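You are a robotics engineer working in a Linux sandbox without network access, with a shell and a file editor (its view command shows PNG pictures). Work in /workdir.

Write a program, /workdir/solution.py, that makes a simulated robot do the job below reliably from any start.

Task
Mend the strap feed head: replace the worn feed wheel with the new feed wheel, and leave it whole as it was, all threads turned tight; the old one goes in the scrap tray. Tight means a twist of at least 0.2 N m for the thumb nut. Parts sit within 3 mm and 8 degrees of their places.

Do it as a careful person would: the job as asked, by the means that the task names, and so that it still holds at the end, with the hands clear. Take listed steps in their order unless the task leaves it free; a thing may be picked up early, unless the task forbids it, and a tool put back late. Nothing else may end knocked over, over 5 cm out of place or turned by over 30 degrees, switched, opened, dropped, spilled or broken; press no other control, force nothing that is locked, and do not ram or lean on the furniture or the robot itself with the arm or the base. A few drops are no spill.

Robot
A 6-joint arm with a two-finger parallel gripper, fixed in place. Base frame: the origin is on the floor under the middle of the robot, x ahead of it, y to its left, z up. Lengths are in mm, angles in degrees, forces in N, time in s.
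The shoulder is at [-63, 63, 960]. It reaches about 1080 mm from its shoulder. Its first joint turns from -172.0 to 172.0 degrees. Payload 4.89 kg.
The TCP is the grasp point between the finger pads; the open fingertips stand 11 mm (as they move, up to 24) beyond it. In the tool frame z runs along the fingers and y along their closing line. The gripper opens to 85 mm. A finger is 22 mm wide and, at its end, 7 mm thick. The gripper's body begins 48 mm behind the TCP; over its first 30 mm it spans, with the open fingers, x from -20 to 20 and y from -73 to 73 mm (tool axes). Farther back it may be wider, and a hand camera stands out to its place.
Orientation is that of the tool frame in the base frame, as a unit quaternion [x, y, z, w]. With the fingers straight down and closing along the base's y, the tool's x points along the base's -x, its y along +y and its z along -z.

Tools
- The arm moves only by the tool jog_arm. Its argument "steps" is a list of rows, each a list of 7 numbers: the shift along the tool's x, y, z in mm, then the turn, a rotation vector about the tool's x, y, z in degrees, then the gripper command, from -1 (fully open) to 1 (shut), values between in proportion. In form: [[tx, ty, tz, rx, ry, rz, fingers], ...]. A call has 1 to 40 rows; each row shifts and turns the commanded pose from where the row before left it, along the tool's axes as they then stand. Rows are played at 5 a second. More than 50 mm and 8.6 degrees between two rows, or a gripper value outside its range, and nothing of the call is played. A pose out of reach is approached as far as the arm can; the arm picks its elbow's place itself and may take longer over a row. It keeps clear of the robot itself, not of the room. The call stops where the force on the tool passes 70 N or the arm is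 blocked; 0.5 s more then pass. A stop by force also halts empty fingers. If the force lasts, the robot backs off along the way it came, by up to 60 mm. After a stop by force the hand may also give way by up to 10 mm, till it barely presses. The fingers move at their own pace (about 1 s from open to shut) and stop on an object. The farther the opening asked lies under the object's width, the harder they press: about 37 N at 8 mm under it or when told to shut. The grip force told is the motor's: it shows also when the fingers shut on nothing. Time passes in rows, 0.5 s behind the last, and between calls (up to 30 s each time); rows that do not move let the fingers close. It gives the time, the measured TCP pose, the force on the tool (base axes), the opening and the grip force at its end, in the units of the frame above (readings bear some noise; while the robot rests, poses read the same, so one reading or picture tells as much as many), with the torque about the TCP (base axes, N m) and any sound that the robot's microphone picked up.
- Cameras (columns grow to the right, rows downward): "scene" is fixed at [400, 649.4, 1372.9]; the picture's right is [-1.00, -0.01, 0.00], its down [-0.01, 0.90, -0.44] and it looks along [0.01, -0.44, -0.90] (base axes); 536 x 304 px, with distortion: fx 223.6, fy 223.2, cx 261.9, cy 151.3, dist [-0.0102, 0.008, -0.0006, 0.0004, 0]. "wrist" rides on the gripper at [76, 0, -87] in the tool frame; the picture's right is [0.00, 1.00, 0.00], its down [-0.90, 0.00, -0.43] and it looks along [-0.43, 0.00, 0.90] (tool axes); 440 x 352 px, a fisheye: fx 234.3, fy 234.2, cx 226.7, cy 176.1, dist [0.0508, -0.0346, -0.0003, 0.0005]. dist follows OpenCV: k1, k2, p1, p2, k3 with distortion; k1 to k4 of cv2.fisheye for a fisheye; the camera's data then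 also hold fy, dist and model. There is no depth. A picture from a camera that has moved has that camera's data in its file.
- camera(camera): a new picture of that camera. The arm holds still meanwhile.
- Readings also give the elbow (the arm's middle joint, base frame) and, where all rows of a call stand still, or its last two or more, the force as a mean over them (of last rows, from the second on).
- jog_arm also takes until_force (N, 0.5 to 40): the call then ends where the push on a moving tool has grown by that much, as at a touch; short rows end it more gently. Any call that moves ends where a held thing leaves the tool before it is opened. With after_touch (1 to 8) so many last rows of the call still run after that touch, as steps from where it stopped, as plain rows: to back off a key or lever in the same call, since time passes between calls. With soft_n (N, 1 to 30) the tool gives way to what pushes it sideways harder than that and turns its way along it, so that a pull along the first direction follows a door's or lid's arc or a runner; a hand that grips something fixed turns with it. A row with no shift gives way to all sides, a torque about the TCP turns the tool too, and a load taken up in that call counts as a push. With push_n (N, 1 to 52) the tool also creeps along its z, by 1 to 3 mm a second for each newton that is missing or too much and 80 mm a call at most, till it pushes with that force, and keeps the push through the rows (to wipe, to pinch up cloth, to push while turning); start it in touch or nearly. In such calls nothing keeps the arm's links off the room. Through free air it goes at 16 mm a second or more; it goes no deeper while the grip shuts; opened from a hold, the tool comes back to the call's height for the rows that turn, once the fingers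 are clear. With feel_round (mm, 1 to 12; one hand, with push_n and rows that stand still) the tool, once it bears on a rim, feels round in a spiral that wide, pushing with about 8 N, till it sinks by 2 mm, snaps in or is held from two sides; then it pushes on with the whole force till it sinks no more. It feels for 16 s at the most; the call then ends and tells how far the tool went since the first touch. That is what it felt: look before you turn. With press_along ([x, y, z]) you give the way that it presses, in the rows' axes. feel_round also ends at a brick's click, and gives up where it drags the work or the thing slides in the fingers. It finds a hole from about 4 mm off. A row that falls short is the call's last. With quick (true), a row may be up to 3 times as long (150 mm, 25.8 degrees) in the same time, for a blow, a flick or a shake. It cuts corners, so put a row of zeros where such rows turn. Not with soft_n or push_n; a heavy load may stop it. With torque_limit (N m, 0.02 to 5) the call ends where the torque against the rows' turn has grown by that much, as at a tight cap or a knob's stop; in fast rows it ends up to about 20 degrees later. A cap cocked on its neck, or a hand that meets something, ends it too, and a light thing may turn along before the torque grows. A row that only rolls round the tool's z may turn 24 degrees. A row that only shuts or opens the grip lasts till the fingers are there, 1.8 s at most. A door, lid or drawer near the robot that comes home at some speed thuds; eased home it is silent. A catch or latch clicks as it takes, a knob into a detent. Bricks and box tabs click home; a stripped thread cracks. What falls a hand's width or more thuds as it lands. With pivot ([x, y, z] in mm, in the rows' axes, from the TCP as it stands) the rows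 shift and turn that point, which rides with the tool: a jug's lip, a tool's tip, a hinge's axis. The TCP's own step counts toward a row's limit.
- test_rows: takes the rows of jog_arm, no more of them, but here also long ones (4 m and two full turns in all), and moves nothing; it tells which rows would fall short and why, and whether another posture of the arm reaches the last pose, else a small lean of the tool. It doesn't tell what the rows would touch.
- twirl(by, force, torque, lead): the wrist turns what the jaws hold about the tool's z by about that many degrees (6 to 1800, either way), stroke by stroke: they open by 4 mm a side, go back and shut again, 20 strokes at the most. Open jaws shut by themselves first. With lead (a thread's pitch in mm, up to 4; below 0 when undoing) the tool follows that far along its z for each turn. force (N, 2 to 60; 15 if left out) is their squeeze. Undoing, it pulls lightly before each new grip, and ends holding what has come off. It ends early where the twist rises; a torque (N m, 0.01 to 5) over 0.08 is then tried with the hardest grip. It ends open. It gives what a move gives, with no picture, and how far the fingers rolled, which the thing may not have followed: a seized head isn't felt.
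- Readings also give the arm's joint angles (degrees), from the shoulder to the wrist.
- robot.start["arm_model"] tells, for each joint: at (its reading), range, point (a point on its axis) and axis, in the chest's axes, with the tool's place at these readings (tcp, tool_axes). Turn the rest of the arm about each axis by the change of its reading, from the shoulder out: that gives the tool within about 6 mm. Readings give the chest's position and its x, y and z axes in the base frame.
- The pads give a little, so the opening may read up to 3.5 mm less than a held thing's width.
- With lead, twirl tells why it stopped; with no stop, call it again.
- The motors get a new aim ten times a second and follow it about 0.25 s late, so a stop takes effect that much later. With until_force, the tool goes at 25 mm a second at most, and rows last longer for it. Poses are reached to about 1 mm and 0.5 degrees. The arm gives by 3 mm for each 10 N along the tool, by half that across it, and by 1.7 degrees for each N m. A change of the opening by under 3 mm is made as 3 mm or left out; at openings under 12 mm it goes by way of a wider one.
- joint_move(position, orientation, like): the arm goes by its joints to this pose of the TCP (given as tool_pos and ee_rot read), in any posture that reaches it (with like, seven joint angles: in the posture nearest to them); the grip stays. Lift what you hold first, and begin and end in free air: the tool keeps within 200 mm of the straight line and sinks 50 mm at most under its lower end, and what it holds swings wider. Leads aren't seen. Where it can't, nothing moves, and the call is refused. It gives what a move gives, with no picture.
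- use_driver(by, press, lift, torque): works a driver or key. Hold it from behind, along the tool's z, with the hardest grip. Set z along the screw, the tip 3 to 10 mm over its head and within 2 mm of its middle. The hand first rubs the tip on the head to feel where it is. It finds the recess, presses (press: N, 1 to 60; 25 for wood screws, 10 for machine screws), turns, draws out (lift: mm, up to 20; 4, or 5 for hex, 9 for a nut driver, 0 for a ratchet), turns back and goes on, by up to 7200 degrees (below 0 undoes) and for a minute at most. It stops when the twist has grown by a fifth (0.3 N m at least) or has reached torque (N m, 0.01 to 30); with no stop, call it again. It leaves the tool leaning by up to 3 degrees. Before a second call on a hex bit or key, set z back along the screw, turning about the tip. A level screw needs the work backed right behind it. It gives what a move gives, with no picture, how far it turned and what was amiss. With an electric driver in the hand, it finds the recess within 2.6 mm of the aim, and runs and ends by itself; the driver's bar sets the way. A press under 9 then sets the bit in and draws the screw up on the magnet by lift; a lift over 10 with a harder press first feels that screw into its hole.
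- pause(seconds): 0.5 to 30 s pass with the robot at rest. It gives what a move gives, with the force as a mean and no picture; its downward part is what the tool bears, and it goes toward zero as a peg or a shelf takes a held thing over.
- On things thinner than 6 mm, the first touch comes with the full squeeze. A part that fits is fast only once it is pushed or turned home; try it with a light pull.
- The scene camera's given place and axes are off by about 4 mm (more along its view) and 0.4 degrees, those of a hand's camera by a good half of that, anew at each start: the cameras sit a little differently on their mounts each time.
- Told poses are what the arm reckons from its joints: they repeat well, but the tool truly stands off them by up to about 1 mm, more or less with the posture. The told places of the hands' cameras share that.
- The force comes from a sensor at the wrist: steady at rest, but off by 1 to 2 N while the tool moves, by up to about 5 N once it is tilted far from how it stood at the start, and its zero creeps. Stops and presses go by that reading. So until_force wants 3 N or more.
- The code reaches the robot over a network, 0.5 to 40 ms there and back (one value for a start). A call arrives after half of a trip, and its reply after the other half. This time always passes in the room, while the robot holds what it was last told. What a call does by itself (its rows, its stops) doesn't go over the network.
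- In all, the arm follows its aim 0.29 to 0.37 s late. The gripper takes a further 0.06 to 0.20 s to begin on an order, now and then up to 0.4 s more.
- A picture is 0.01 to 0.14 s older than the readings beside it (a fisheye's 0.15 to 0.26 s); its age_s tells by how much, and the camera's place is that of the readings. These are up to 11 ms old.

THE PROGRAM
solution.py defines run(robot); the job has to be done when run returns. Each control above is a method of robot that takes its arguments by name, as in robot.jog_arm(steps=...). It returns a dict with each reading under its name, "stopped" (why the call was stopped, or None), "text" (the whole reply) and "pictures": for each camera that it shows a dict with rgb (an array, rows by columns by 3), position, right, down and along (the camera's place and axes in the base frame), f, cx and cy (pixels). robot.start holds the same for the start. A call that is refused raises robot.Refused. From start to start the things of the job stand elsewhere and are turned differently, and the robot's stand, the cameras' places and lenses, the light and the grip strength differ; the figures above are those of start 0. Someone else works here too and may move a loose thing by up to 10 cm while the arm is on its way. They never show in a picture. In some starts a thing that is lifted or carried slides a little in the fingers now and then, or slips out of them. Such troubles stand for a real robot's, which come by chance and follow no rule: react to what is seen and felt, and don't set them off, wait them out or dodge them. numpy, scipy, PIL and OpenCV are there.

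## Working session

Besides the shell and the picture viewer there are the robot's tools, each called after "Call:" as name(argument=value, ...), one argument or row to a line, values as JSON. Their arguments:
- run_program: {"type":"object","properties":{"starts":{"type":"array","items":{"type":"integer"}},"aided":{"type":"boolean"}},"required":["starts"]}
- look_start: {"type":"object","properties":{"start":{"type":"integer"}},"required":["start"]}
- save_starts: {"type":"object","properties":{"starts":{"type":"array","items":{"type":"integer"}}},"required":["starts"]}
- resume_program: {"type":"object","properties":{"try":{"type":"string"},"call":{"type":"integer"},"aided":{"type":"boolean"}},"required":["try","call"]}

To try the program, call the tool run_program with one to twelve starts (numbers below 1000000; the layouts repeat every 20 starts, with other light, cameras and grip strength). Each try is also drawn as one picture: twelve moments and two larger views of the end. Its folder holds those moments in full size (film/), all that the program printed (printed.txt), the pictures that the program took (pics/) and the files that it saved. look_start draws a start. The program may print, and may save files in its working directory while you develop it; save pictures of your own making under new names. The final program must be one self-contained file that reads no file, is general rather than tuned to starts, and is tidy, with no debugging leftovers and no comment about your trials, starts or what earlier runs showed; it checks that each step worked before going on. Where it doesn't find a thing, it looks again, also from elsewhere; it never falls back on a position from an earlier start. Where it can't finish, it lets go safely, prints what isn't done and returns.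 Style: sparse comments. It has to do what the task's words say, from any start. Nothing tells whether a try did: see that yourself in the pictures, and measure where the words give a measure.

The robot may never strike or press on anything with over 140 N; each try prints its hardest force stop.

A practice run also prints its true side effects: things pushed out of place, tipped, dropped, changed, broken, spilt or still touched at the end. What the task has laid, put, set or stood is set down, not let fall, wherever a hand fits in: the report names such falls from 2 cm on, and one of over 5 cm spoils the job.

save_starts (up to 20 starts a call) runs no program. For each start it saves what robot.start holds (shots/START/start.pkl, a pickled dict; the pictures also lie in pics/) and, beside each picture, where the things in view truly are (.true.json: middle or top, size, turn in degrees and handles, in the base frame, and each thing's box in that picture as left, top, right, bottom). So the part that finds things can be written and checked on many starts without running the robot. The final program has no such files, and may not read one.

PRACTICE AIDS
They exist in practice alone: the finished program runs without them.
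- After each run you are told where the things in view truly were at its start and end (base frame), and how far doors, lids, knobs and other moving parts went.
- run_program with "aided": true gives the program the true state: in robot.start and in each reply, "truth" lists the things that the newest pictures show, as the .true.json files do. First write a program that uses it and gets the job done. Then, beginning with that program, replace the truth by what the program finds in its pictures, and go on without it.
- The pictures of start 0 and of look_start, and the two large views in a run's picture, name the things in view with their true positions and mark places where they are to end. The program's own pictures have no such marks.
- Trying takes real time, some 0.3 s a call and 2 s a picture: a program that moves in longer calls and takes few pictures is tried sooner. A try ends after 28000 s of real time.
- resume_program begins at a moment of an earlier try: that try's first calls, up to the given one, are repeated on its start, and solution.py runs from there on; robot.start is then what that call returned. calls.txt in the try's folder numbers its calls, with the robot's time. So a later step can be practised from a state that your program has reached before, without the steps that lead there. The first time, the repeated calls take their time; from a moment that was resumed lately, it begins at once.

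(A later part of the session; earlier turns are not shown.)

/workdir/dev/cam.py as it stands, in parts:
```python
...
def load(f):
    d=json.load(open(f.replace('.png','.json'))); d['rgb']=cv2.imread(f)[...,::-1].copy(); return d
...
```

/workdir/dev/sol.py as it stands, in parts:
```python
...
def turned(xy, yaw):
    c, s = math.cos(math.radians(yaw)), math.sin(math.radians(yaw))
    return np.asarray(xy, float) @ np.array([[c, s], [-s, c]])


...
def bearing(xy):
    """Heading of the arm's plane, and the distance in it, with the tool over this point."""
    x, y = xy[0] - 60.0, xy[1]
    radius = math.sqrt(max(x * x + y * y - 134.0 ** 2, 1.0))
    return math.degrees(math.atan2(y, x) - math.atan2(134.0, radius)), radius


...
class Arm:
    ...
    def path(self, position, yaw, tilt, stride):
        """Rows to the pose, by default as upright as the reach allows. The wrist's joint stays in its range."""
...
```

```bash
cd /workdir; sed -n 1,420p dev/s3_job.py
```

```text
# ---------------------------------------------------------------- the job

# Boxes (x, y, half x, half y, top over the table) in the head's frame.
HEAD_BOXES = [(-15, 0, 66, 134, 10), (-15, 0, 58, 112, 22), (-48, 0, 24, 112, 46), (95, -40, 58, 32, 55),
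              (0, STUD_Y, 9, 9, 86), (0, -STUD_Y, 9, 9, 86)]
STRAP_GUIDES = [(-28, 74, 8, 42, 42), (-28, -74, 8, 42, 42)]
BEHIND_HEAD = (300, -70, 140, 270, 270)

# How far the hand may lean over the table with its camera on the low side, and on the high side.
CAMERA_LOW, CAMERA_HIGH = 33.0, 47.0


@dataclass(eq=False)
class Part:
    name: str
    kind: Kind
    pose: np.ndarray = None
    mounted: bool = False
    tilt: float = 0.0    # towards its yaw
    upset: bool = False  # it may lie any way up

    def covers(self, point):
        return bool(box_distance(point, self.pose, self.kind.half) < 0)


@dataclass
class Grip:
    """A grip on a part's waist by a hand that leans, and then tips the part away from the camera by turn."""
    part: Part
    yaw: float
    lean: float = 0.0
    turn: float = 0.0
    aside: float = 0.0  # of the waist from the middle of the pads

    def taking(self):
        return self.tool(self.part.pose, self.yaw, 0)

    def leaving(self, pose, yaw):
        return self.tool(pose, yaw, self.turn)

    def tool(self, pose, yaw, turn):
        """(TCP, yaw, tilt); the part is taken no deeper than leaves the fingertips clear of the table."""
        kind, angle, tilt = self.part.kind, math.radians(self.lean), leaning(self.lean - turn, yaw)
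        depth = min(6, (kind.lying(self.part.tilt)[1] - 1.5 - (11 + self.aside) * math.sin(angle)) / math.cos(angle))
        waist = (self.aside, 0, depth - np.interp(kind.width, (26, 56), (23.8, 19.8)))
        return pose[:3] + (0, 0, kind.lying(self.part.tilt - turn)[1]) - hand_frame(yaw, tilt).apply(waist), yaw, tilt


def hand_points(gap):
    """Points on the fingers, the body, the wrist and the camera in the hand's frame."""
    sizes = [(11, gap / 2 + 7, -22), (12, gap / 2 + 16, 8), (20, 73, 40), (40, 40, 100), (60, 60, 240)]
    return np.array([(half_x * x, half_y * y, z) for half_x, half_y, z in sizes for x in (-1, 0, 1) for y in (-1, 1)]
                    + [(x, y, 60) for x in (-50, -75, -105) for y in (-25, 25)], float)


class Job:
    def __init__(self, robot):
        self.arm = Arm(robot)
        self.nuts = [Part('thumb nut', NUT, mounted=True), Part('thumb nut', NUT, mounted=True)]
        self.guard = Part('guard', GUARD, mounted=True)
        self.cap = Part('shaft cap', CAP, mounted=True)
        self.worn = Part('worn feed wheel', WHEEL, mounted=True)
        self.wheel = Part('new feed wheel', WHEEL)
        self.tray = Part('scrap tray', TRAY)
        self.parts = [*self.nuts, self.guard, self.cap, self.worn, self.wheel, self.tray]
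        self.head = None
        self.held, self.hold = None, None
        self.guard_spot = None
        self.table, self.table_colour = None, None

    def on_head(self, x, y, z):
        return np.array([*(self.head[:2] + turned((x, y), self.head[3])), z, self.head[3]])

    def stud(self, index):
        return self.on_head(0, (STUD_Y, -STUD_Y)[index], NUT_SEAT)

    def seat(self, kind):
        if kind is GUARD:
            return self.on_head(HANDLE_X, 0, GUARD_SEAT)
        return self.on_head(0, 0, CAP_SEAT if kind is CAP else WHEEL_SEAT)

    # ------------------------------------------------------------ finding things

    @staticmethod
    def within_reach(xy, z):
        heading, radius = bearing(xy)
        return np.array(xy[:2]) + turned((np.clip(radius, 320, 780 if z > TRAVEL else 900) - radius, 0), heading)

    def view_from(self, xy, z, yaw=None, gap=OPEN):
        """A picture from over a point, with the hand's camera on the robot's side unless a yaw is given."""
        self.arm.rise(min(z, TRAVEL))
        self.arm.move([*self.within_reach(xy, z), z], bearing(xy)[0] if yaw is None else yaw,
                      gap=None if self.held else gap)
        return self.arm.look()

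    def find_the_head(self):
        hints = [(pose, score) for picture in self.arm.robot.start['pictures'].values()
                 for pose, score in blobs([View(picture)], GUARD, (0, 0), 1000, GUARD_SEAT, 0.4)
                 if abs(bearing(pose)[0]) < 100 and 400 < bearing(pose)[1] < 900]
        hints = sorted(hints, key=lambda hint: -sum(score for pose, score in hints if distance(pose, hint[0]) < 60))
        sweep = [turned((680, 0), angle) for angle in sorted(
            range(-90, 91, 30), key=lambda angle: abs(angle - bearing(self.arm.position)[0]))]
        visited = []
        self.arm.rise(SURVEY)
        for place in [pose[:2] for pose, _ in hints] + sweep:
            if any(distance(place, other) < 150 for other in visited):
                continue
            visited.append(place)
            heading, radius = bearing(place)
            self.swing_to(place + turned((min(radius, 740) - radius, 0), heading))
            pose = find_head(self.arm.look(), place)
            if pose is not None and self.head_shows(pose, SURVEY, 15):
                return self.set_head(pose)
        raise Trouble('the feed head was not found')

    def head_shows(self, guard, z, tolerance):
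        """Whether the closed head is seen with its guard at this pose, from in front or else from a side."""
        for offset in ((-125, 0), (-100, 120), (-100, -120)):
            pose = find_head(self.view_from(guard[:2] + turned(offset, guard[3]), z, guard[3]), guard)
            if pose is not None and distance(pose, guard) < tolerance and abs(wrap(pose[3] - guard[3])) < 8:
                return True
        return False

    def swing_to(self, xy):
        """At survey height round the robot's own column."""
        (start, radius), end = bearing(self.arm.position), bearing(xy)[0]
        for heading in np.linspace(start, end, 2 + int(abs(end - start) // 60))[1:-1]:
            self.arm.move([*turned((max(radius, 550), 134), heading), SURVEY], heading)
        self.arm.move([*xy, SURVEY], end, gap=OPEN)

    def set_head(self, guard):
        self.guard.pose = guard
        self.head = np.array([*(guard[:2] + turned((-HANDLE_X, 0), guard[3])), TABLE, wrap(guard[3])])
        self.cap.pose, self.worn.pose = self.seat(CAP), self.seat(WHEEL)
        for index, nut in enumerate(self.nuts):
            nut.pose = self.stud(index)

    def survey(self):
        """Maps the free table in front of the head and finds the new wheel and the tray."""
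        view = self.view_from(self.on_head(-140, 0, 0), SURVEY, self.head[3])
        grid = level_grid((0, 0), 420, 4, TABLE)
        front = (abs(grid[..., 0] + 170) < 80) & (abs(grid[..., 1]) < 250)
        within = (grid[..., 0] > -330) & (grid[..., 0] < 40)
        grid[..., :2] = self.head[:2] + turned(grid[..., :2], self.head[3])
        rgb, inside = view.colours(grid)
        self.table_colour = np.median(rgb[front & inside], axis=0)
        clear = np.uint8(self.bare(cv2.GaussianBlur(rgb, (0, 0), 1)) & inside & within)
        self.table = grid, 4 * cv2.distanceTransform(np.pad(clear, 1), cv2.DIST_L2, 5)[1:-1, 1:-1]
        for part in (self.tray, self.wheel):
            part.pose = self.head
            self.find(part, view, 520)
        self.guard_spot = self.free_spot(self.guard)

    def bare(self, rgb):
        red, green, blue = np.moveaxis(np.log((rgb + 0.02) / (self.table_colour + 0.02)), -1, 0)
        return np.sqrt((red - green) ** 2 + (blue - green) ** 2 + (green / 4) ** 2) < 0.28

    def measure_head(self):
        """Views of the nuts from several sides give both the head's pose and the camera's mounting error."""
        stations = [(0, 900, 0), (STUD_Y, 850, -90), (STUD_Y, 850, 90), (0, 900, 90),
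                    (-STUD_Y, 850, 90), (-STUD_Y, 850, -90), (0, 900, -90)]
        self.arm.move(self.on_head(-20, 0, 960)[:3], self.head[3], gap=OPEN)
        views = []
        for y, z, yaw in stations:
            self.arm.move(self.on_head(0, y, z)[:3], self.head[3] + yaw)
            views.append(self.arm.look())
        for span in (9, 2.5):
            sightings = []
            for view in views:
                for index, side in enumerate((1, -1)):
                    column, row = view.pixels(self.stud(index)[:3] + (0, 0, NUT.height))
                    if 25 < column < 415 and 25 < row < 225:
                        sightings.append((view, side, fit([view], NUT.outline, self.stud(index), (span, span, 0, 0))[0]))
            error, guard, miss = calibrate(sightings, self.guard.pose)
            self.arm.camera_error += error
            views = [view.corrected(error) for view in views]
            self.set_head(guard)
        if miss > 2:
            raise Trouble('the thumb nuts could not be measured')

    def colour_test(self, part):
        """The worn tyre has lost its colour, so it is told from the table and the red tray instead."""
        return (lambda rgb, _: ~self.bare(rgb) & (rgb[..., 0] < 1.6 * rgb[..., 1])) if part is self.worn else coloured

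    def resembles(self, part, kind):
        """Whether things of that kind can pass the part's colour test."""
        if part is self.worn or part.kind.shiny:
            return kind is not TRAY
        return min(kind.hues[1], part.kind.hues[1]) - max(kind.hues[0], part.kind.hues[0]) > 2

    def candidates(self, view, part, reach, z, least):
        """Rough poses with scores, best first, of what might be the part."""
        kind = part.kind
        others = [other for other in self.parts if other not in (part, self.held) and other.pose is not None]
        lookalikes = [self.box(*guide) for guide in STRAP_GUIDES if self.resembles(part, GUARD)] + [
            (other.pose, other.kind.patch[:2], other.pose[2] + 0.75 * other.kind.height) for other in others
            if self.resembles(part, other.kind) and not (self.guard.mounted and distance(other.pose, self.head) < 5)]
        grounds = [self.box(*HEAD_BOXES[0])[:2]] + [(other.pose, other.kind.half) for other in others]
        found = []
        for pose, match in blobs([view], kind, part.pose, reach, z, least, self.colour_test(part)):
            rgb, inside = view.colours(circle(math.hypot(*kind.half) + 12, 0, 1)[None, :, :3] + pose[:3])
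            grounded = (self.bare(rgb) & inside).mean() > 0.3 or any(box_distance(pose, *box) < 40 for box in grounds)
            known = any(view.sees_top(pose[:3] + (0, 0, kind.height), *box) for box in lookalikes)
            if grounded and not known and self.approachable(pose):
                found.append((pose, match - distance(pose, part.pose) / 2000))
        return sorted(found, key=lambda entry: -entry[1])

    def approachable(self, pose):
        return 260 < bearing(pose)[1] < 950 and box_distance(pose, *self.box(*BEHIND_HEAD)[:2]) > 30

    def spot(self, view, part, reach):
        """The pose of the upright part in this picture, or None."""
        found = []
        for rough, match in self.candidates(view, part, reach, part.pose[2], 0.5):
            pose, _, score = fit_kind([view], part.kind, rough, 5 + 3 * view.pixel_size(rough), 0, [0], part.pose[3])
            if score > 0.08:
                found.append((pose, (score + 0.2) * match))
        return max(found, key=lambda entry: entry[1])[0] if found else None

    def lookouts(self, part):
        """Pictures from higher up, and from farther and farther from where the part was."""
        ring = [self.on_head(x, y, 0) for x, y in ((-120, 0), (0, 280), (0, -280), (-200, 280), (-200, -280), (90, 0))]
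        ring.sort(key=lambda place: distance(place, part.pose))
        for place, z in [(part.pose, 920), (part.pose, 1000)] + [(place, SURVEY) for place in ring]:
            yield self.view_from(place, z)

    def find(self, part, view, reach):
        """Finds an upright part in this picture or, failing that, from elsewhere."""
        for view in itertools.chain([view], self.lookouts(part)):
            pose = self.spot(view, part, reach)
            if pose is not None:
                part.pose = pose
                return
            reach = 520
        raise Trouble('the %s was not found' % part.name)

    def examine(self, part, rough):
        """Looks at a spot from three sides for the part, however it lies and on whatever; true if it is there."""
        arm, kind = self.arm, part.kind
        for _ in range(2):
            heading, top = bearing(rough)[0], self.highest_near(part, rough)
            z = max(top + kind.height + 20, TABLE + 60)
            arm.rise()
            arm.move([*self.within_reach(rough, z), TRAVEL], heading - 110, gap=self.grasp_gap(kind) + 8)
            views = [self.view_from(rough, z, heading + turn, None) for turn in (-110, 0, 110)]
            found = [blob for level in np.arange(TABLE, top + 3, 4)
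                     for blob in blobs(views, kind, rough, 60, level, 0.2, self.colour_test(part))]
            if not found:
                return False
            last, rough = rough, max(found, key=lambda blob: blob[1] - distance(blob[0], rough) / 200)[0]
            if not self.approachable(rough):
                return False
            if distance(rough, last) < 20:
                break
        floor = max([TABLE] + [other.pose[2] + 4.5 for other in (self.tray, self.guard)
                               if other is not part and other.covers(rough)])
        raised = rough[2] > floor + 6
        rough[2] = rough[2] if raised else floor
        pose, tilt, score = fit_kind(views, kind, rough, 7, 6 * raised, kind.tilts, part.pose[3])
        twins = [other for other in self.parts if other.kind is kind and other is not part]
        if score < (0.1 if kind is GUARD else 0.15) or any(distance(pose, twin.pose) < 12 for twin in twins):
            return False
        part.pose, part.tilt, part.upset = pose, tilt, False
        return True

    def locate(self, part):
        """Finds a loose part, and how it lies unless it still stands where it was left."""
        if not part.upset:
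            yaw = self.grasp_yaw(part, []) if part.kind is GUARD else None
            pose = self.spot(self.view_from(part.pose, TRAVEL, yaw, part.kind.width + 28), part, 40)
            if pose is not None:
                part.pose = pose
                return
        refuted = []
        for view in self.lookouts(part):
            if not refuted and distance(part.pose, self.tray.pose) < 180:
                pose = self.spot(view, self.tray, 60)
                self.tray.pose = self.tray.pose if pose is None else pose
            for rough, _ in self.candidates(view, part, 520, TABLE, 0.25)[:2]:
                if sum(distance(rough, other) < 30 for other in refuted) < 2:
                    if self.examine(part, rough):
                        return
                    refuted.append(rough)
        raise Trouble('the %s was not found' % part.name)

    # ------------------------------------------------------------ room on the table

    def box(self, x, y, half_x, half_y, top):
        return self.on_head(x, y, 0), (half_x, half_y), TABLE + top

    def obstacles(self, part):
        """(pose, half size, top) of everything but the part."""
        boxes = [self.box(*box) for box in HEAD_BOXES]
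        for other in self.parts:
            if other is not part and other.pose is not None:
                top = other.pose[2] + other.kind.height
                boxes += ([(other.pose, GUARD.half, top - 20), (other.pose, GUARD.patch[:2], top)]
                          if other.kind is GUARD else [(other.pose, other.kind.half, top)])
        return boxes

    def highest_near(self, part, point):
        return max([TABLE] + [top for pose, half, top in self.obstacles(part) if box_distance(point, pose, half) < 80])

    def room(self, part, tool, yaw, tilt=UPRIGHT):
        """Distance, up to 20 mm, of the opened hand from everything but the part and what it lies on."""
        points = tool + hand_frame(yaw, tilt).apply(hand_points(self.grasp_gap(part.kind)))
        room = 20.0
        for pose, half, top in self.obstacles(part) + [self.box(*BEHIND_HEAD)]:
            if top > tool[2] - part.kind.grip + 3:
                gaps = box_distance(points[points[:, 2] < top + 4], pose, half)
                room = (-gaps - 3 if pose is self.tray.pose and self.tray.covers(tool) else gaps).min(initial=room)
        return room

    def free_spot(self, part):
        """A pose on the bare table, near the part, with room for the fingers around it."""
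        grid, room = self.table
        boxes = [(pose, half) for pose, half, _ in self.obstacles(part)]
        if part is not self.guard and self.guard.mounted:
            boxes.append((self.guard_spot, GUARD.half))
        for pose, half in boxes:
            room = np.minimum(room, box_distance(grid, pose, half))
        radius = np.hypot(grid[..., 0], grid[..., 1])
        room = np.float32(np.where((radius > 380) & (radius < 880), room, 0))
        choices = []
        for turn in (0, 30, -30, 60, -60, 90) if part.kind is GUARD else (0,):
            if part.kind is GUARD:
                cells = level_grid((0, 0), 120, 4, 0)
                margin = cv2.erode(room, np.uint8(box_distance(cells, (0, 0, 0, turn), GUARD.half) <= 0))
            else:
                margin = room - part.kind.half[0] - 14
            cost = (np.linalg.norm(grid[..., :2] - part.pose[:2], axis=-1) + abs(turn) + np.maximum(radius - 780, 0)
                    - 6 * np.minimum(margin, 32) + 1e4 * (margin < 8))
            best = np.unravel_index(cost.argmin(), cost.shape)
            choices.append((cost[best], np.array([*grid[best], self.head[3] + turn])))
        cost, pose = min(choices, key=lambda choice: choice[0])
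        if cost > 5e3:
            raise Trouble('there is no room for the %s' % part.name)
        return pose

    def grasp_yaw(self, part, tried):
        """The tool's yaw that suits the part, leaves the hand most room and has not failed before."""
        kind, pose = part.kind, part.pose
        heading = bearing(pose)[0]
        if kind is GUARD:
            yaws = pose[3] + np.array([-90.0, 90.0])
        elif part is self.wheel:
            yaws = pose[3] + np.arange(0, 360, 60.0)
        else:
            yaws = heading + np.arange(0, 360, 15.0)

        def cost(yaw):
            off = abs(wrap(yaw - heading))
            return (off / 20 + 100 * (off > 165) - self.room(part, pose[:3] + (0, 0, kind.grip), yaw)
                    + 15 * sum(abs(wrap(yaw - other, 180)) < 25 for other in tried))
        return min(yaws, key=cost)

    @staticmethod
    def grasp_gap(kind):
        return kind.width + 20

    # ------------------------------------------------------------ taking and putting down

    def shut_on(self, part, narrowest=None):
        """Closes the fingers; true if the part's width is between them."""
        arm, width = self.arm, part.kind.width
        arm.set_gap(width - 14 if part.kind is WHEEL else 0)
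        if not (narrowest or width) - 5 < arm.gap < width + 2.5:
            arm.set_gap(self.grasp_gap(part.kind))
            return False
        self.held, arm.held_width = part, narrowest or width
        self.hold = np.array([0, 0, -part.kind.grip, part.pose[3] - arm.attitude()[0]])
        return True

    def let_go(self, room=16):
        part, self.held, self.arm.held_width = self.held, None, None
        self.arm.set_gap(part.kind.width + room)

    def held_pose(self):
        yaw = self.arm.attitude(self.arm.rotation)[0]
        return np.array([*(self.arm.position[:2] + turned(self.hold[:2], yaw)),
                         self.arm.position[2] + self.hold[2], yaw + self.hold[3]])

    def look_at_held(self):
        """Measures where the part sits between the fingers; returns how far that has changed."""
        kind, before = self.held.kind, self.hold
        view = self.arm.look().relative_to(self.arm.position, self.arm.rotation * DOWN.inv())
        self.hold, _ = fit([view], kind.outline, before * (1, 0, 1, 1), (12, 2.5, 0, kind.yaw_span))
        return abs(self.hold[0] - before[0])

    def tool_pose(self, pose, yaw):
        """TCP position that brings the held part to the pose, at the given yaw of the tool."""
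        return np.array([*(pose[:2] - turned(self.hold[:2], yaw)), pose[2] - self.hold[2]])

    def carry_over(self, pose, yaw):
        self.arm.rise()
        self.arm.move([*self.tool_pose(pose, yaw)[:2], TRAVEL], yaw)

    def draw_up(self, height, force, tilt=UPRIGHT):
        if self.arm.feel(self.arm.aim + (0, 0, height), force, 3, tilt=tilt):
            part = self.held
            self.let_go()
            raise Trouble('the %s does not come free' % part.name)

    def pick_up(self, part):
        """Takes a loose part so that it sits upright between the fingers."""
        tried = []
        for _ in range(10):
            self.locate(part)
            if self.back_on_seat(part):
                return self.lift_off(part)
            yaw, tool = self.grasp_yaw(part, tried), part.pose[:3] + (0, 0, part.kind.grip)
            awkward = part.tilt or lean_needed(tool + (0, 0, 35)) or self.room(part, tool, yaw) < 3
            if awkward and part.kind is not GUARD:
                grip = self.relay_grip(part, tried)
                tried = [] if self.relay(part, grip) else tried + [grip.yaw]
            elif self.grip_upright(part, yaw):
                return self.draw_up(15, 35)
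            else:
```

```bash
cd /workdir; sed -n 420,800p dev/s3_job.py
```

```text
            else:
                tried.append(yaw)
                part.upset = len(tried) > 1
        raise Trouble('the %s could not be picked up' % part.name)

    def back_on_seat(self, part):
        """Whether a part that slipped has fallen onto the shaft or the studs; if so, centres its pose on them."""
        seat, guard = self.seat(part.kind), part.kind is GUARD
        askew = part.tilt or (guard and abs(wrap(part.pose[3] - seat[3])) > 5)
        if part.kind is NUT or askew or distance(part.pose, seat) > (9 if guard else 3) or part.pose[2] < seat[2] - 9:
            return False
        if guard and part.pose[2] > seat[2] + 8:
            return False
        part.pose = np.array([*seat[:2], seat[2] if guard else max(seat[2], part.pose[2]), seat[3]])
        return True

    def reach_down(self, part, tool, yaw, tilt=UPRIGHT, above=0):
        """Brings the open hand down to the TCP position, feeling its way near things; false if it lands on one."""
        arm, z = self.arm, max(self.highest_near(part, tool) + 35, tool[2] + above)
        arm.move([*tool[:2], max(arm.aim[2], z)], yaw, tilt, self.grasp_gap(part.kind))
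        arm.move([*tool[:2], z], yaw, tilt, exact=True)
        return z <= tool[2] or not arm.lower(tool[2], 6, 4, tilt)

    def grip_upright(self, part, yaw):
        arm, kind = self.arm, part.kind
        above = np.array([0, 0, kind.grip + 38])
        if not self.reach_down(part, part.pose[:3] + above, yaw, None):
            return False
        arm.jog([STILL])
        pose = self.spot(arm.look(), part, 40)
        if pose is None or distance(pose, part.pose) > 5:
            return False
        change = wrap(pose[3] - part.pose[3], kind.symmetry) if kind.symmetry else 0.0
        if abs(change) > 10:
            return False
        part.pose = np.array([*pose[:3], part.pose[3] + change])
        arm.move(pose[:3] + above - (0, 0, 6), yaw + change, exact=True)
        if arm.lower(pose[2] + kind.grip, 6, 4) or not self.shut_on(part):
            return False
        if self.look_at_held() > 3:
            self.let_go()
            return False
        return True

    def relay_grip(self, part, tried):
        """The grip that turns the part up farthest with room for the hand, or else one that only moves it."""
        heading, radius = bearing(part.pose)
        needed = lean_needed(part.pose[:3] + (0, 0, 60))
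        if needed:
            return Grip(part, heading, needed)
        yaws = heading + np.arange(-160, 161, 5.0)
        grips = [Grip(part, yaw, aside=aside) for yaw in yaws for aside in (-7, 0, 7)]
        if part.tilt:
            most = np.clip(part.tilt - CAMERA_HIGH, 0, CAMERA_LOW)
            for yaw, lean in itertools.product(yaws if part.tilt == 180 else [part.pose[3] + 180], (most, 0)):
                if not lean or radius < 740 or abs(wrap(yaw - heading)) < 100:
                    low = lean and part.kind.lying(part.tilt)[1] < 10
                    grips.append(Grip(part, yaw, lean, min(part.tilt, CAMERA_HIGH + lean), -6 if low else 0))
        rooms = [self.room(part, *grip.taking()) for grip in grips]
        if max(rooms) < (0 if self.tray.covers(part.pose) else -6):
            raise Cramped('there is no room for the fingers round the %s' % part.name)
        worths = [min(room, 5) + room / 50 + grip.turn / 25 - abs(wrap(grip.yaw - heading)) / 200
                  - 2.5 * sum(abs(wrap(grip.yaw - other)) < 8 for other in tried) for grip, room in zip(grips, rooms)]
        return grips[int(np.argmax(worths))]

    def relay(self, part, grip):
        """Takes a part that lies awkwardly and sets it on a free spot; false if it could not be taken."""
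        arm, was_tilted, part.upset = self.arm, bool(part.tilt), True
        tool, yaw, tilt = grip.taking()
        arm.rise()
        arm.move([*tool[:2], TRAVEL], yaw, tilt if grip.turn else None, self.grasp_gap(part.kind))
        if not (self.reach_down(part, tool, yaw, tilt, 36) and self.shut_on(part, was_tilted and part.kind.height)):
            return False
        self.draw_up(15, 35, tilt)
        arm.rise()
        spot = self.free_spot(part)
        tool, yaw, tilt = max((grip.leaving(spot, bearing(spot)[0] + side) for side in (90, -90)),
                              key=lambda choice: self.room(part, *choice))
        arm.move([*tool[:2], TRAVEL], yaw, tilt)
        arm.move(tool + (0, 0, 24), yaw, tilt)
        arm.lower(tool[2] - 8, 4, 1.5, tilt)
        part.pose, part.upset = np.array([*spot[:3], part.pose[3] + yaw - grip.yaw]), was_tilted
        self.let_go()
        arm.rise()
        return True

    def hover(self, pose, yaw):
        self.carry_over(pose, yaw)
        self.arm.move(self.tool_pose(pose, yaw) + (0, 0, 44), yaw)

    def set_down(self, ground):
        """Lowers the held part to the ground under it and lets go; false, still holding, if something is in the way."""
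        arm, part = self.arm, self.held
        if arm.lower(ground + 6 - self.hold[2], 6, 4) and self.held_pose()[2] > ground + 22:
            return False
        arm.lower(ground - 8 - self.hold[2], 4, 1.2)
        x, y, z, yaw = self.held_pose()
        part.pose = np.array([x, y, ground, yaw])
        part.upset |= abs(z - ground) > 3.5
        self.let_go()
        arm.rise()
        return True

    def park(self):
        part = self.held
        for _ in range(4):
            spot = self.free_spot(part)
            self.hover(spot, spot[3] - self.hold[3] if part.kind is GUARD else bearing(spot)[0])
            if self.set_down(TABLE):
                return True
            grid, room = self.table
            self.table = grid, np.minimum(room, np.linalg.norm(grid[..., :2] - spot[:2], axis=-1) - 30)
        raise Trouble('the %s could not be put down' % part.name)

    def with_part(self, part, put):
        """Takes a part and puts it in its place; takes it afresh if it slides, slips out or does not go in."""
        for attempt in range(8):
            try:
                if not part.mounted:
                    self.pick_up(part)
                elif part.kind is NUT:
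                    self.unscrew(part)
                else:
                    self.lift_off(part)
                if put():
                    return
                part.upset = attempt > 0
                if self.held:
                    self.park()
            except Lost:
                print('The %s has got away; looking for it.' % part.name)
                part.mounted, part.upset = False, True
                if self.held:
                    part.pose = np.array([*self.held_pose()[:2], TABLE, self.held_pose()[3]])
                    self.let_go(20)
        raise Trouble('the %s could not be put in its place' % part.name)

    # ------------------------------------------------------------ taking apart

    def grip_mounted(self, part, yaw, gap):
        arm = self.arm
        target = part.pose[:3] + (0, 0, part.kind.grip)
        arm.rise()
        arm.move([*target[:2], TRAVEL], yaw, gap=gap)
        arm.move(target + (0, 0, 24), yaw, exact=True)
        if arm.lower(target[2], 8, 4) or not self.shut_on(part):
            raise Lost()

    def comes_away(self):
        """Pulls lightly: a nut that is on its thread pulls back."""
        self.arm.jog([(0, 0, -3.5, 0, 0, 0), STILL, STILL])
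        return self.arm.force[2] > -4.0

    def regrip_nut(self, nut, z, spin):
        """Opens, rolls the wrist round to the given joint angle and closes on the nut again."""
        self.let_go(9)
        self.arm.move([*nut.pose[:2], z + NUT.grip], bearing(nut.pose)[0] - spin)
        if not self.shut_on(nut):
            raise Lost()

    def unscrew(self, nut):
        arm, z = self.arm, NUT_SEAT
        self.grip_mounted(nut, bearing(nut.pose)[0] - 165, NUT.width + 14)
        arm.jog(rolls(-15, most=3))
        for _ in range(14):
            angle = -165 - arm.spin
            arm.jog(rolls(angle, angle / 360 * THREAD_PITCH))
            z -= angle / 360 * THREAD_PITCH
            if self.comes_away() and not arm.feel(arm.aim + (0, 0, 12), 7, 3):
                nut.mounted = False
                return
            self.regrip_nut(nut, min(z, NUT_SEAT + 7), 165)
        raise Trouble('a thumb nut did not come off')

    def lift_off(self, part):
        """Grips the guard, the cap or a wheel on the head and draws it straight up."""
        yaw, heading = self.head[3], bearing(self.head)[0]
        if part.kind is GUARD:
            self.grip_mounted(part, heading + wrap(yaw + 90 - heading, 180), 42)
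        else:
            self.grip_mounted(part, yaw, part.kind.width + 15)
            self.arm.move([*self.arm.position[:2], self.arm.aim[2]])
        self.draw_up(40, 35 if part.kind is CAP else 22)
        part.mounted = False

    def find_tray(self):
        """From beyond it, since the hand hides what lies under it."""
        beyond = self.tray.pose[:2] + turned((75, 0), bearing(self.tray.pose)[0])
        self.find(self.tray, self.view_from(beyond, TRAVEL + 50), 200)

    def scrap(self):
        """Sets the held wheel down in the tray."""
        for _ in range(5):
            floor, heading = self.tray.pose + (0, 0, TRAY_FLOOR, 0), bearing(self.tray.pose)[0]
            self.hover(floor, heading + wrap(floor[3] + 90 - heading, 180))
            if self.in_tray(self.arm.look(), floor) and self.set_down(floor[2]):
                return self.in_tray(self.arm.look(), self.worn.pose)
            self.find_tray()
        return False

    @staticmethod
    def in_tray(view, pose):
        """Whether the tray's colour shows round a wheel at this place, on the side that the hand leaves free."""
        ring = circle(42, 4, 1)[:, :3] + pose[:3]
        facing = (ring[:, :2] - pose[:2]) @ (view.position[:2] - pose[:2]) > 0
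        return share(view, TRAY, ring[facing]) > 0.6

    def scrap_worn_wheel(self):
        self.find_tray()
        try:
            self.with_part(self.worn, self.scrap)
        except Cramped:
            if not self.tray.covers(self.worn.pose):
                raise
            print('The worn feed wheel fell into a corner of the tray and stays there.')

    # ------------------------------------------------------------ putting together

    def line_up(self, seat, above, yaw=None):
        """Brings the held part over its seat; false if it has slid in the fingers."""
        def tool_yaw():
            wanted = seat[3] - self.hold[3] if yaw is None else yaw
            return seat[3] + wrap(wanted - seat[3], WHEEL.symmetry) if self.held.kind is WHEEL else wanted

        self.carry_over(seat, tool_yaw())
        self.arm.move(self.tool_pose(seat, tool_yaw()) + (0, 0, above + 14), tool_yaw())
        if self.look_at_held() > 1.5:
            return False
        self.arm.move(self.tool_pose(seat, tool_yaw()) + (0, 0, above), tool_yaw(), exact=True)
        return True

    def sinks_to(self, z, force=5):
        """Lowers the held part until it touches; true if its underside got down to z."""
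        self.arm.lower(z - 6 - self.hold[2], force, 1.5)
        return self.held_pose()[2] < z

    def feel_in(self, z):
        self.arm.jog([STILL] * 2, push_n=8, feel_round=4)
        return self.held_pose()[2] < z or self.sinks_to(z)

    def fit_wheel(self):
        arm, seat = self.arm, self.seat(WHEEL)
        for _ in range(2):
            if not self.line_up(seat, 38):
                break
            yaw = arm.attitude()[0]
            if not self.sinks_to(WHEEL_SEAT + 2, 8) and self.held_pose()[2] > CAP_SEAT + 3:
                self.feel_in(CAP_SEAT + 3)
            for turn in (4, -4, 11, -11):
                if WHEEL_SEAT + 2 < self.held_pose()[2] < CAP_SEAT + 3:
                    arm.jog(rolls(arm.attitude()[0] - yaw - turn, most=1), push_n=8, torque_limit=0.1)
                    self.sinks_to(WHEEL_SEAT + 2, 12)
            if self.held_pose()[2] < WHEEL_SEAT + 2:
                return self.leave_mounted(seat, 12)
        return False

    def fit_cap(self):
        arm, seat = self.arm, self.seat(CAP)
        for _ in range(2):
            if not self.line_up(seat, 18, self.head[3]):
                break
            if self.sinks_to(CAP_SEAT + 4.5, 4) or self.feel_in(CAP_SEAT + 4.5):
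                arm.lower(arm.aim[2] - 12, 20, 0.8)
                if 'snap' in arm.reading['text'] or self.held_pose()[2] < CAP_SEAT + 1:
                    return self.leave_mounted(seat, 16)
        return False

    def fit_guard(self):
        seat = self.seat(GUARD)
        for _ in range(2):
            if not self.line_up(seat, 26):
                break
            if self.sinks_to(GUARD_SEAT + 3) or self.feel_in(GUARD_SEAT + 3):
                return self.leave_mounted(seat, 18)
        return False

    def leave_mounted(self, seat, room):
        self.held.pose, self.held.mounted = seat, True
        self.let_go(room)
        self.arm.rise()
        return True

    def start_thread(self):
        """Sets the held nut on the stud under it and turns it until it resists a pull."""
        arm = self.arm
        if not (self.sinks_to(NUT_SEAT + 9.5, 4) or self.feel_in(NUT_SEAT + 9.5)):
            return False
        pivot = [-float(self.hold[0]), float(self.hold[1]), 0.0]
        for _ in range(2):
            if self.held_pose()[2] < NUT_SEAT + 4.3:
                break
            arm.jog([(0, 0, (3 - arm.force[2]) * GIVE[2], 0, 0, 0)])
            arm.jog(rolls(160, 160 / 360 * THREAD_PITCH, most=8), pivot=pivot, torque_limit=0.15)
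            arm.jog([(0, 0, -max(arm.force[2], 0) * GIVE[2], 0, 0, 0)])
            if not self.comes_away():
                return True
            self.sinks_to(NUT_SEAT + 9.5, 4)
        return False

    def fit_nut(self, index):
        nut, seat = self.held, self.stud(index)
        for _ in range(2):
            if not self.line_up(seat, 20, bearing(seat)[0] + 165):
                break
            if self.start_thread():
                nut.pose, nut.mounted = seat, True
                return self.screw_tight(nut)
        return False

    def screw_tight(self, nut):
        """Runs the nut down in long strokes and tightens it until the twist has twice risen to the torque."""
        arm, z, torque = self.arm, NUT_SEAT + 6, TIGHTENING
        for _ in range(14):
            self.regrip_nut(nut, max(z, NUT_SEAT), -165)
            seated = arm.jog(rolls(330, 330 / 360 * THREAD_PITCH), torque_limit=0.12)
            z -= (arm.spin + 165) / 360 * THREAD_PITCH
            if seated:
                self.regrip_nut(nut, max(z, NUT_SEAT), 0)
                if arm.twirl(120, torque) and arm.twirl(60, torque):
                    return self.leave_mounted(nut.pose, 12)
                torque = max(torque - 0.035, LEAST_TIGHTENING)
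        raise Trouble('a thumb nut did not get tight')

    def inspect(self):
        if not self.head_shows(self.guard.pose, 1000, 6):
            raise Trouble('the head does not look closed')

    # ------------------------------------------------------------ the whole

    def steps(self):
        """The names and the actions of the steps, in the order of the leaflet."""
        def take(part, put, *where):
            return lambda: self.with_part(part, lambda: put(*where))

        return [('find the feed head', self.find_the_head),
                ('find the new wheel and the tray', self.survey),
                ('measure the head', self.measure_head),
                ('undo the first thumb nut', take(self.nuts[0], self.park)),
                ('undo the second thumb nut', take(self.nuts[1], self.park)),
                ('take the guard off', take(self.guard, self.park)),
                ('pull the shaft cap off', take(self.cap, self.park)),
                ('put the worn wheel in the tray', self.scrap_worn_wheel),
                ('fit the new wheel', take(self.wheel, self.fit_wheel)),
                ('press the shaft cap on', take(self.cap, self.fit_cap)),
                ('put the guard on', take(self.guard, self.fit_guard)),
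                ('screw the first thumb nut tight', take(self.nuts[0], self.fit_nut, 0)),
                ('screw the second thumb nut tight', take(self.nuts[1], self.fit_nut, 1)),
                ('check the closed head', self.inspect)]

    def withdraw(self):
        """Puts down whatever is held and takes the hand away."""
        failures = (Trouble, Lost, self.arm.robot.Refused)
        if self.held and not self.held.mounted:
            with contextlib.suppress(*failures):
                self.park()
        if self.held:
            with contextlib.suppress(*failures):
                self.arm.lower(TABLE, 4, 3, self.arm.attitude()[1])
            self.let_go()
        with contextlib.suppress(*failures):
            self.arm.rise(960)


def run(robot):
    job = Job(robot)
    steps = job.steps()
    for index, (name, step) in enumerate(steps):
        try:
            step()
        except (Trouble, robot.Refused) as trouble:
            print('Stopped: %s. Not done: %s.' % (trouble, '; '.join(name for name, _ in steps[index:])))
            break
    else:
        print('The feed wheel is replaced and the head is closed.')
    job.withdraw()
```

```bash
cd /workdir; cat dev/summ.py; cat dev/after.sh dev/short.sh; cat dev/inj.py; cat dev/dbg.py; ls runs | tail -20; ls shots; cat shots/0/pics/*scene*.true.json | head -c 3000
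```

```text
import sys,re,glob
for d in sorted(sum([glob.glob(a) for a in sys.argv[1:]],[])):
    try: L=open(d+'/log.txt').read().split('\n')
    except: continue
    o=[]; strokes=0; name=''
    for i,l in enumerate(L):
        t=l.strip()
        if 'rz330' in t and 'torque' in t or re.search(r'rz-3[13]',t) and 'gap 2' in t: strokes+=1
        if t.startswith('> with_part'): o.append('|'+t.split('<')[1][:2])
        if t.startswith('< unscrew'): o.append('u%d'%strokes); strokes=0
        if 'TWIRL' in t: o.append(('%ds '%strokes if strokes else '')+'T'+re.search(r'rolled: (\S+?)\.',t).group(1)+('' if 'rose to the torque' in t else '!')); strokes=0
        if t.startswith('> feel_in'): o.append('feel')
        if t.startswith('< start_thread F'): o.append('nothread')
        if t.startswith('< line_up F'): o.append('SLID')
        if t.startswith('< grip_upright F'): o.append('nogrip')
        if t.startswith('< set_down F'): o.append('noset')
        if t.startswith('< examine'):
            m=re.search(r'\] (\d+) (\S+)\)',L[i-1]); o.append('ex'+t[10]+('%s:%s'%m.groups() if m else ''))
        if t.startswith('> relay '): o.append('relay')
        if t.startswith('< back_on_seat T'): o.append('seated')
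        if 'push_n' in t and 'feel' not in t: o.append('tw')
        if 'left the tool' in t: o.append('SLIP@%d'%float(re.search(r'p \[\S+ \S+ (\S+)\]',t).group(1)))
        if t.startswith('INJECT'): o.append('DROP'+re.sub(r'\.\d*| (?= )','',t[t.index('['):]))
        if 'thud' in t: o.append('thud')
        if 'crack' in t: o.append('CRACK')
        m=re.match(r'< look_at_held (\S+) hold \[(.*?)\]',t)
        if m:
            h=[float(x) for x in m.group(2).split()]
            if abs(h[0])>1.4 or abs(h[1])>2: o.append('h(%.1f,%.1f)'%tuple(h[:2]))
    g=re.findall(r'gap 25\.\d (\d+)',' '.join(L))
    print(d.split('start')[1],'g'+(g[0] if g else '-'),' '.join(o))
#!/bin/bash
# after.sh run name-prefix [skip] : log after the injection of that part, truth shortened to that part
python3 - "$@" <<'P'
import sys,re
run,name=sys.argv[1:3]; key=sys.argv[3] if len(sys.argv)>3 else name
L=open('/workdir/runs/%s/log.txt'%run).read().split('\n')
i=[k for k,l in enumerate(L) if re.search(name,l) and ('INJECT' in l)]
i=i[-1] if i else [k for k,l in enumerate(L) if re.search(name,l)][0]
last=None
for l in L[i:]:
    l=re.sub(' +',' ',l).replace(' hold None at None','').strip()
    if 'PIC' in l:
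        t='; '.join(x.strip() for x in l.split('PIC')[1].split(';') if re.search(key,x)); 
        if t==last: continue
        last=t; l=l.split('PIC')[0]+'PIC '+t
    elif l.startswith('#') and not re.search('stopped|heard|reach|left',l): continue
    elif re.match(r'> (candidates|spot|shut_on|draw_up|free_spot|grasp_yaw|look_at|locate|bare)|< (draw_up|locate|relay|turn_up)',l): continue
    print(l[:210])
P
#!/bin/bash
/workdir/dev/after.sh "$1" "$2" "${3:-$2}" 2>/dev/null | grep -vE '^(< candidates|> (reach_down|relay_grip|examine|back_on)|< (back_on|grasp_yaw))' | cut -c1-170 | head -n ${4:-16}

_carry=Job.carry_over
def _carry2(self,pose,yaw):
    st=_state
    if 'rng' not in st: st['rng']=np.random.default_rng(int(self.arm.robot.start['pictures']['wrist']['rgb'].sum())+_SEED); st['done']=set()
    key=(id(self.held),self.wheel.mounted); R=st['rng']
    if key not in st['done']:
        st['done'].add(key)
        if R.random()<_P.get(self.held.name[:4],0):
            arm=self.arm; f=R.uniform(*_F); low=arm.aim[2]
            a,b=arm.aim[:2].copy(),self.tool_pose(pose,yaw)[:2]; back=distance(a,self.head)>distance(b,self.head)
            if back: a,b=b,a; low=self.tool_pose(pose,yaw)[2]+35
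            xy=a+max(f,0)*(b-a); y=yaw if back or self.held.kind is GUARD else bearing(xy)[0]
            if f>0: arm.rise(); arm.move([*xy,TRAVEL],y,leaning(R.uniform(-6,6),y))
            elif back: _carry(self,pose,yaw); arm.move([*xy,R.uniform(low,TRAVEL)])
            else: arm.rise(R.uniform(low,TRAVEL))
            _L('INJECT',self.held.name,'%.2f'%f,np.r_[turned(xy-self.head[:2],-self.head[3]),arm.aim[2]])
            w=arm.held_width; arm.held_width=None; arm.set_gap(w+6); arm.held_width=w; arm.set_gap(0)
    _carry(self,pose,yaw)
Job.carry_over=_carry2


# ---- development logging
import json as _json, traceback as _tb, pickle as _pk
np.set_printoptions(suppress=True, linewidth=220, precision=2)
_log = open('log.txt', 'w'); _state = {'n': 0, 'depth': 0}
def _L(*a): print(' ' * _state['depth'], *a, file=_log, flush=True)
def _fmt(v):
    if isinstance(v, Part): return '<%s %s t%d%s>' % (v.name, v.pose, v.tilt, ' upset' * bool(v.upset))
    if isinstance(v, View): return '<view>'
    if isinstance(v, Grip): return '<grip y%.0f l%.0f t%.0f a%.0f>' % (v.yaw, v.lean, v.turn, v.aside)
    if callable(v): return '<f>'
    if isinstance(v, list): return ' '.join(_fmt(x) for x in v[:4])
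    if isinstance(v, tuple): return '(' + ' '.join(_fmt(x) for x in v) + ')'
    if isinstance(v, float): return '%.2f' % v
    return str(v)
def _trace(cls, name):
    f = getattr(cls, name); static = isinstance(cls.__dict__[name], staticmethod)
    def g(*a, **k):
        _L('>', name, *[_fmt(v) for v in (a if static else a[1:])]); _state['depth'] += 1
        try: r = f(*a, **k)
        finally: _state['depth'] -= 1
        _L('<', name, _fmt(r), *([] if static else ['hold', a[0].hold if a[0].held else None, 'at', a[0].held_pose() if a[0].held else None])); return r
    setattr(cls, name, staticmethod(g) if static else g)
for _n in list(Job.__dict__):
    if callable(getattr(Job, _n)) and not _n.startswith('_') and _n not in _QUIET: _trace(Job, _n)
_fit_kind = fit_kind; _state['ex'] = []
def fit_kind(views, kind, rough, slack, depth, tilts, last_yaw):
    r = _fit_kind(views, kind, rough, slack, depth, tilts, last_yaw); _L('fit_kind', len(views), _fmt(r))
    if len(views) > 1:
        _state['ex'].append(([(v.picture, v.position, v.axes) for v in views], kind.grip, rough, depth, _state.get('truth'), _state['n'])); _pk.dump(_state['ex'], open('ex.pkl', 'wb'))
    return r
class _Spy:
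    def __init__(s, r): s.r = r; s.start = r.start; s.Refused = r.Refused
    def jog_arm(s, **k):
        _state['n'] += 1; r = s.r.jog_arm(**k); st = np.array(k['steps'])
        extra = [x for x in r['text'].split('\n') if x.split(':')[0] not in ('time_s','tool_pos','ee_rot','ft_force','moment','finger_gap','grasp_force','joint angles','elbow','chest position','chest axes',"joints allow a turn about the tool's z of",'mean force','truth') and not x.startswith('stopped')]
        _L('#%d t%.0f' % (_state['n'], r['time_s']), 'n%d dz%.1f rz%.0f' % (len(st), st[:, 2].sum(), st[:, 5].sum()), {a: b for a, b in k.items() if a != 'steps'} or '', 'p', r['tool_pos'], 'F', r['ft_force'], 'Mz', r['moment'][2], 'gap', r['finger_gap'], round(r['grasp_force']), 'j', round(r['joint angles'][-1]), (r['stopped'] or '')[:70], [x[:150] for x in extra] or '')
        return r
    def twirl(s, **k):
        _state['n'] += 1; r = s.r.twirl(**k)
        _L('#%d t%.0f TWIRL' % (_state['n'], r['time_s']), k, [x for x in r['text'].split('\n') if x.split(':')[0] in ('fingers rolled','strokes','stopped','heard','tool_pos')]); return r
    def camera(s, **k):
        _state['n'] += 1; r = s.r.camera(**k); _state['truth'] = r.get('truth')
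        _L('#%d PIC' % _state['n'], '; '.join('%s %s y%s t%s' % (t['name'][:7], t.get('centre') or t.get('top'), t.get('yaw'), t.get('tilt')) for t in r.get('truth') or []))
        return r
_run = run
_init = Job.__init__
def _init2(self, robot): _init(self, robot); _state['job'] = self
Job.__init__ = _init2
def run(robot):
    try: _run(_Spy(robot))
    except Exception: print(_tb.format_exc()[-900:])
    j = _state['job']; _L('END head', j.head, 'cam', j.arm.camera_error); _pk.dump((j.head, j.arm.camera_error), open('cal.pkl', 'wb')); print('t', j.arm.reading['time_s'], 'calls', _state['n'])
024_start56
024_start58
025_start60
025_start61
025_start62
025_start63
025_start64
025_start65
025_start66
025_start67
025_start68
025_start69
026_start70
026_start71
026_start72
026_start73
026_start74
026_start75
026_start76
026_start77
0
1
10
11
12
13
14
15
16
17
18
19
2
3
4
5
6
7
8
9
{"time_s": 0.0, "things": [{"name": "feed wheel", "centre": [636.0, 614.0, 750.0], "size": [56.0, 56.0, 20.0], "yaw": 87.0, "tilt": 0, "foot_top_z": [740.0, 760.0], "box": [154, 236, 178, 260]}, {"name": "guard", "centre": [615.0, 350.0, 816.0], "size": [200.0, 108.0, 25.0], "yaw": -90.0, "tilt": 0, "foot_top_z": [804.0, 829.0], "box": [159, 116, 207, 180]}, {"name": "shaft cap", "centre": [629.0, 350.0, 791.0], "size": [26.0, 26.0, 16.0], "yaw": -90.0, "tilt": 0, "foot_top_z": [783.0, 800.0]}, {"name": "thumb nut", "centre": [629.0, 432.0, 817.0], "size": [26.0, 26.0, 16.0], "yaw": -90.0, "tilt": 0, "foot_top_z": [809.0, 825.0], "box": [167, 166, 178, 176]}, {"name": "thumb nut", "centre": [629.0, 268.0, 817.0], "size": [26.0, 26.0, 16.0], "yaw": -90.0, "tilt": 0, "foot_top_z": [809.0, 825.0], "box": [178, 115, 188, 124]}, {"name": "worn feed wheel", "centre": [629.0, 350.0, 773.0], "size": [56.0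, 56.0, 20.0], "yaw": -90.0, "tilt": 0, "foot_top_z": [763.0, 783.0], "box": [172, 142, 193, 161]}, {"name": "scrap tray", "top": [498.0, 118.0, 744.0], "size": [144.0, 114.0], "yaw": -100.0}]}
```

View /workdir/dev/a.png

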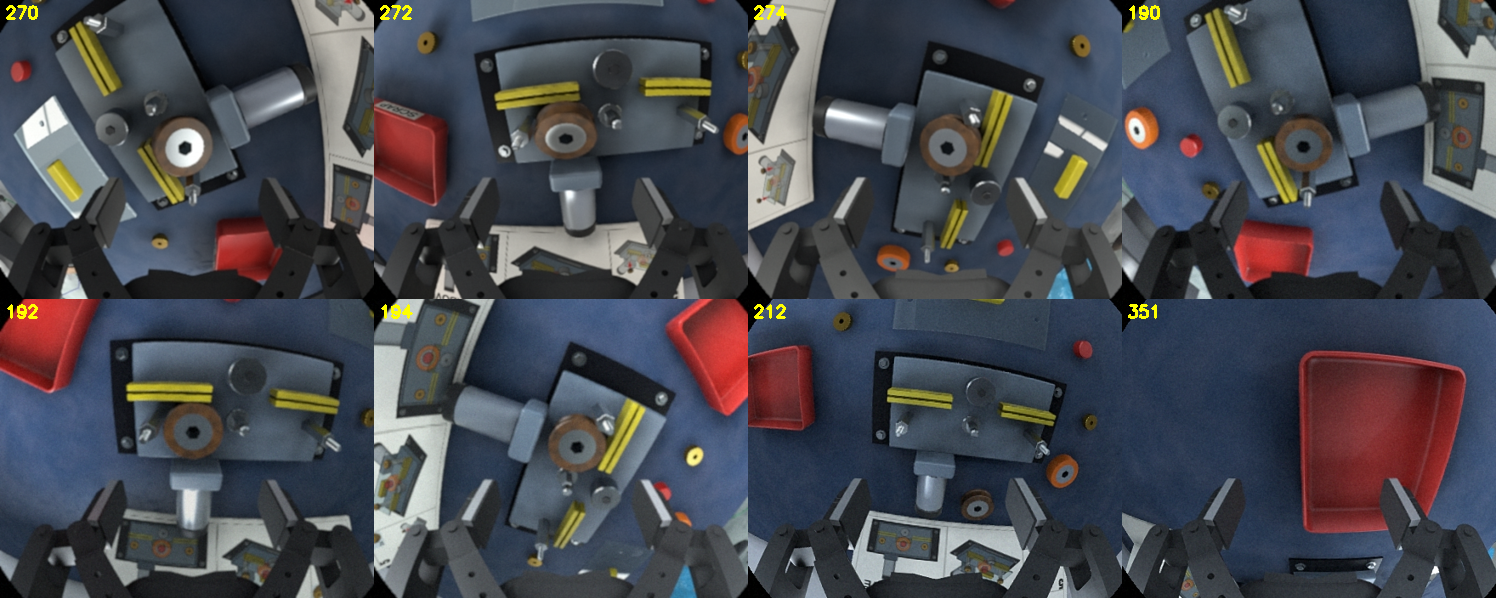

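```bash
cd /workdir; cat > dev/t14.py <<'E'
import json,glob,sys,numpy as np
sys.path.insert(0,'dev')
from sol import *
for s in range(20):
    T={}
    for f in glob.glob('shots/%d/pics/*.true.json'%s):
        for t in json.load(open(f))['things']: T.setdefault(t['name'],t)
    if 'shaft cap' not in T or 'guard' not in T: print(s,list(T)); continue
    h=np.array(T['shaft cap']['centre'][:2]); g=np.array(T['guard']['centre'][:2]); yaw=T['guard']['yaw']+90
    o=[]
    for n in ('feed wheel','scrap tray'):
        if n in T:
            p=np.array((T[n].get('centre') or T[n].get('top'))[:2]); o.append('%s hf%s b%s'%(n[:5],np.round(turned(p-h,-yaw)),np.round(bearing(p))))
    print(s,h,round(yaw),np.round(bearing(h)),*o,[n for n in T if n not in('feed wheel','scrap tray','guard','shaft cap','thumb nut','worn feed wheel')])
E
python3 dev/t14.py
```

```text
0 [629. 350.] 0 [ 20. 654.] feed  hf[  7. 264.] b[ 38. 831.] scrap hf[-131. -232.] b[ -2. 433.] []
1 [629. 350.] 0 [ 20. 654.] feed  hf[-11. 304.] b[ 41. 849.] scrap hf[ -59. -269.] b[ -6. 499.] []
2 [ 657. -374.] -45 [-43. 692.] feed  hf[-87. 216.] b[-24. 694.] scrap hf[-134. -206.] b[-64. 538.] []
3 [629. 150.] 0 [  2. 573.] feed  hf[-171.  201.] b[ 27. 513.] scrap hf[   7. -255.] b[-24. 570.] ['leaflet']
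4 [629. 150.] 0 [  2. 573.] feed  hf[ 89. 309.] b[ 25. 791.] scrap hf[ -90. -241.] b[-27. 469.] []
5 [ 622. -338.] -45 [-43. 642.] feed  hf[ 69. 202.] b[-28. 780.] scrap hf[ -29. -302.] b[-71. 610.] []
6 [ 692. -409.] -45 [-43. 741.] feed  hf[-59. 307.] b[-20. 810.] scrap hf[ -97. -251.] b[-65. 632.] []
7 ['feed wheel', 'guard', 'thumb nut', 'worn feed wheel', 'scrap tray']
8 ['feed wheel', 'guard', 'thumb nut', 'worn feed wheel', 'scrap tray']
9 [ 300. -629.] 270 [-81. 660.] feed  hf[-157.  353.] b[-49. 746.] scrap hf[ -54. -284.] b[-108.  561.] []
10 ['feed wheel', 'guard', 'thumb nut', 'worn feed wheel', 'scrap tray']
11 [ 350. -629.] 270 [-76. 680.] feed  hf[120. 342.] b[-58. 971.] scrap hf[  42. -289.] b[-101.  657.] []
12 [629. 250.] 0 [ 11. 607.] feed  hf[ 59. 177.] b[ 24. 748.] scrap hf[ -27. -306.] b[-20. 528.] []
13 [ 622. -409.] -45 [-47. 682.] feed  hf[ 39. 200.] b[-32. 777.] scrap hf[  13. -279.] b[-69. 707.] ['leaflet']
14 [ 657. -374.] -45 [-43. 692.] feed  hf[-34. 212.] b[-26. 738.] scrap hf[-140. -232.] b[-67. 535.] []
15 [629. 250.] 0 [ 11. 607.] feed  hf[ -6. 191.] b[ 27. 702.] scrap hf[   1. -275.] b[-16. 555.] []
16 [629. 150.] 0 [  2. 573.] feed  hf[-81. 210.] b[ 24. 591.] scrap hf[  13. -317.] b[-29. 590.] []
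17 [629. 200.] 0 [  7. 588.] feed  hf[-209.   42.] b[ 16. 413.] scrap hf[-115. -234.] b[-21. 435.] []
18 ['feed wheel', 'guard', 'thumb nut', 'worn feed wheel', 'scrap tray']
19 [ 763. -338.] -45 [-36. 768.] feed  hf[ 95. 183.] b[-25. 932.] scrap hf[ -16. -287.] b[-58. 709.] []
```

Call:
look_start(
  start=11,
)

```text
time_s: 0.0
tool_pos: [-12.0, -560.5, 1017.3]
ee_rot: [0.0, 1.0, 0.0, 0.0]
ft_force: [0.0, 0.0, 0.0]
moment: [0.0, 0.0, 0.0]
finger_gap: 85.3
grasp_force: 0.1
joint angles: [-111.0, 10.2, 0.0, 97.5, 107.7, 90.0, -111.0]
elbow: [40.1, -73.0, 1377.9]
chest position: [-0.0, -0.1, 960.0]
chest axes: [[1.0, -0.0002, 0.0], [0.0002, 1.0, 0.0], [0.0, 0.0, 1.0]]
pictures: runs/027_start11/pics/000_scene.png, runs/027_start11/pics/000_wrist.png
```

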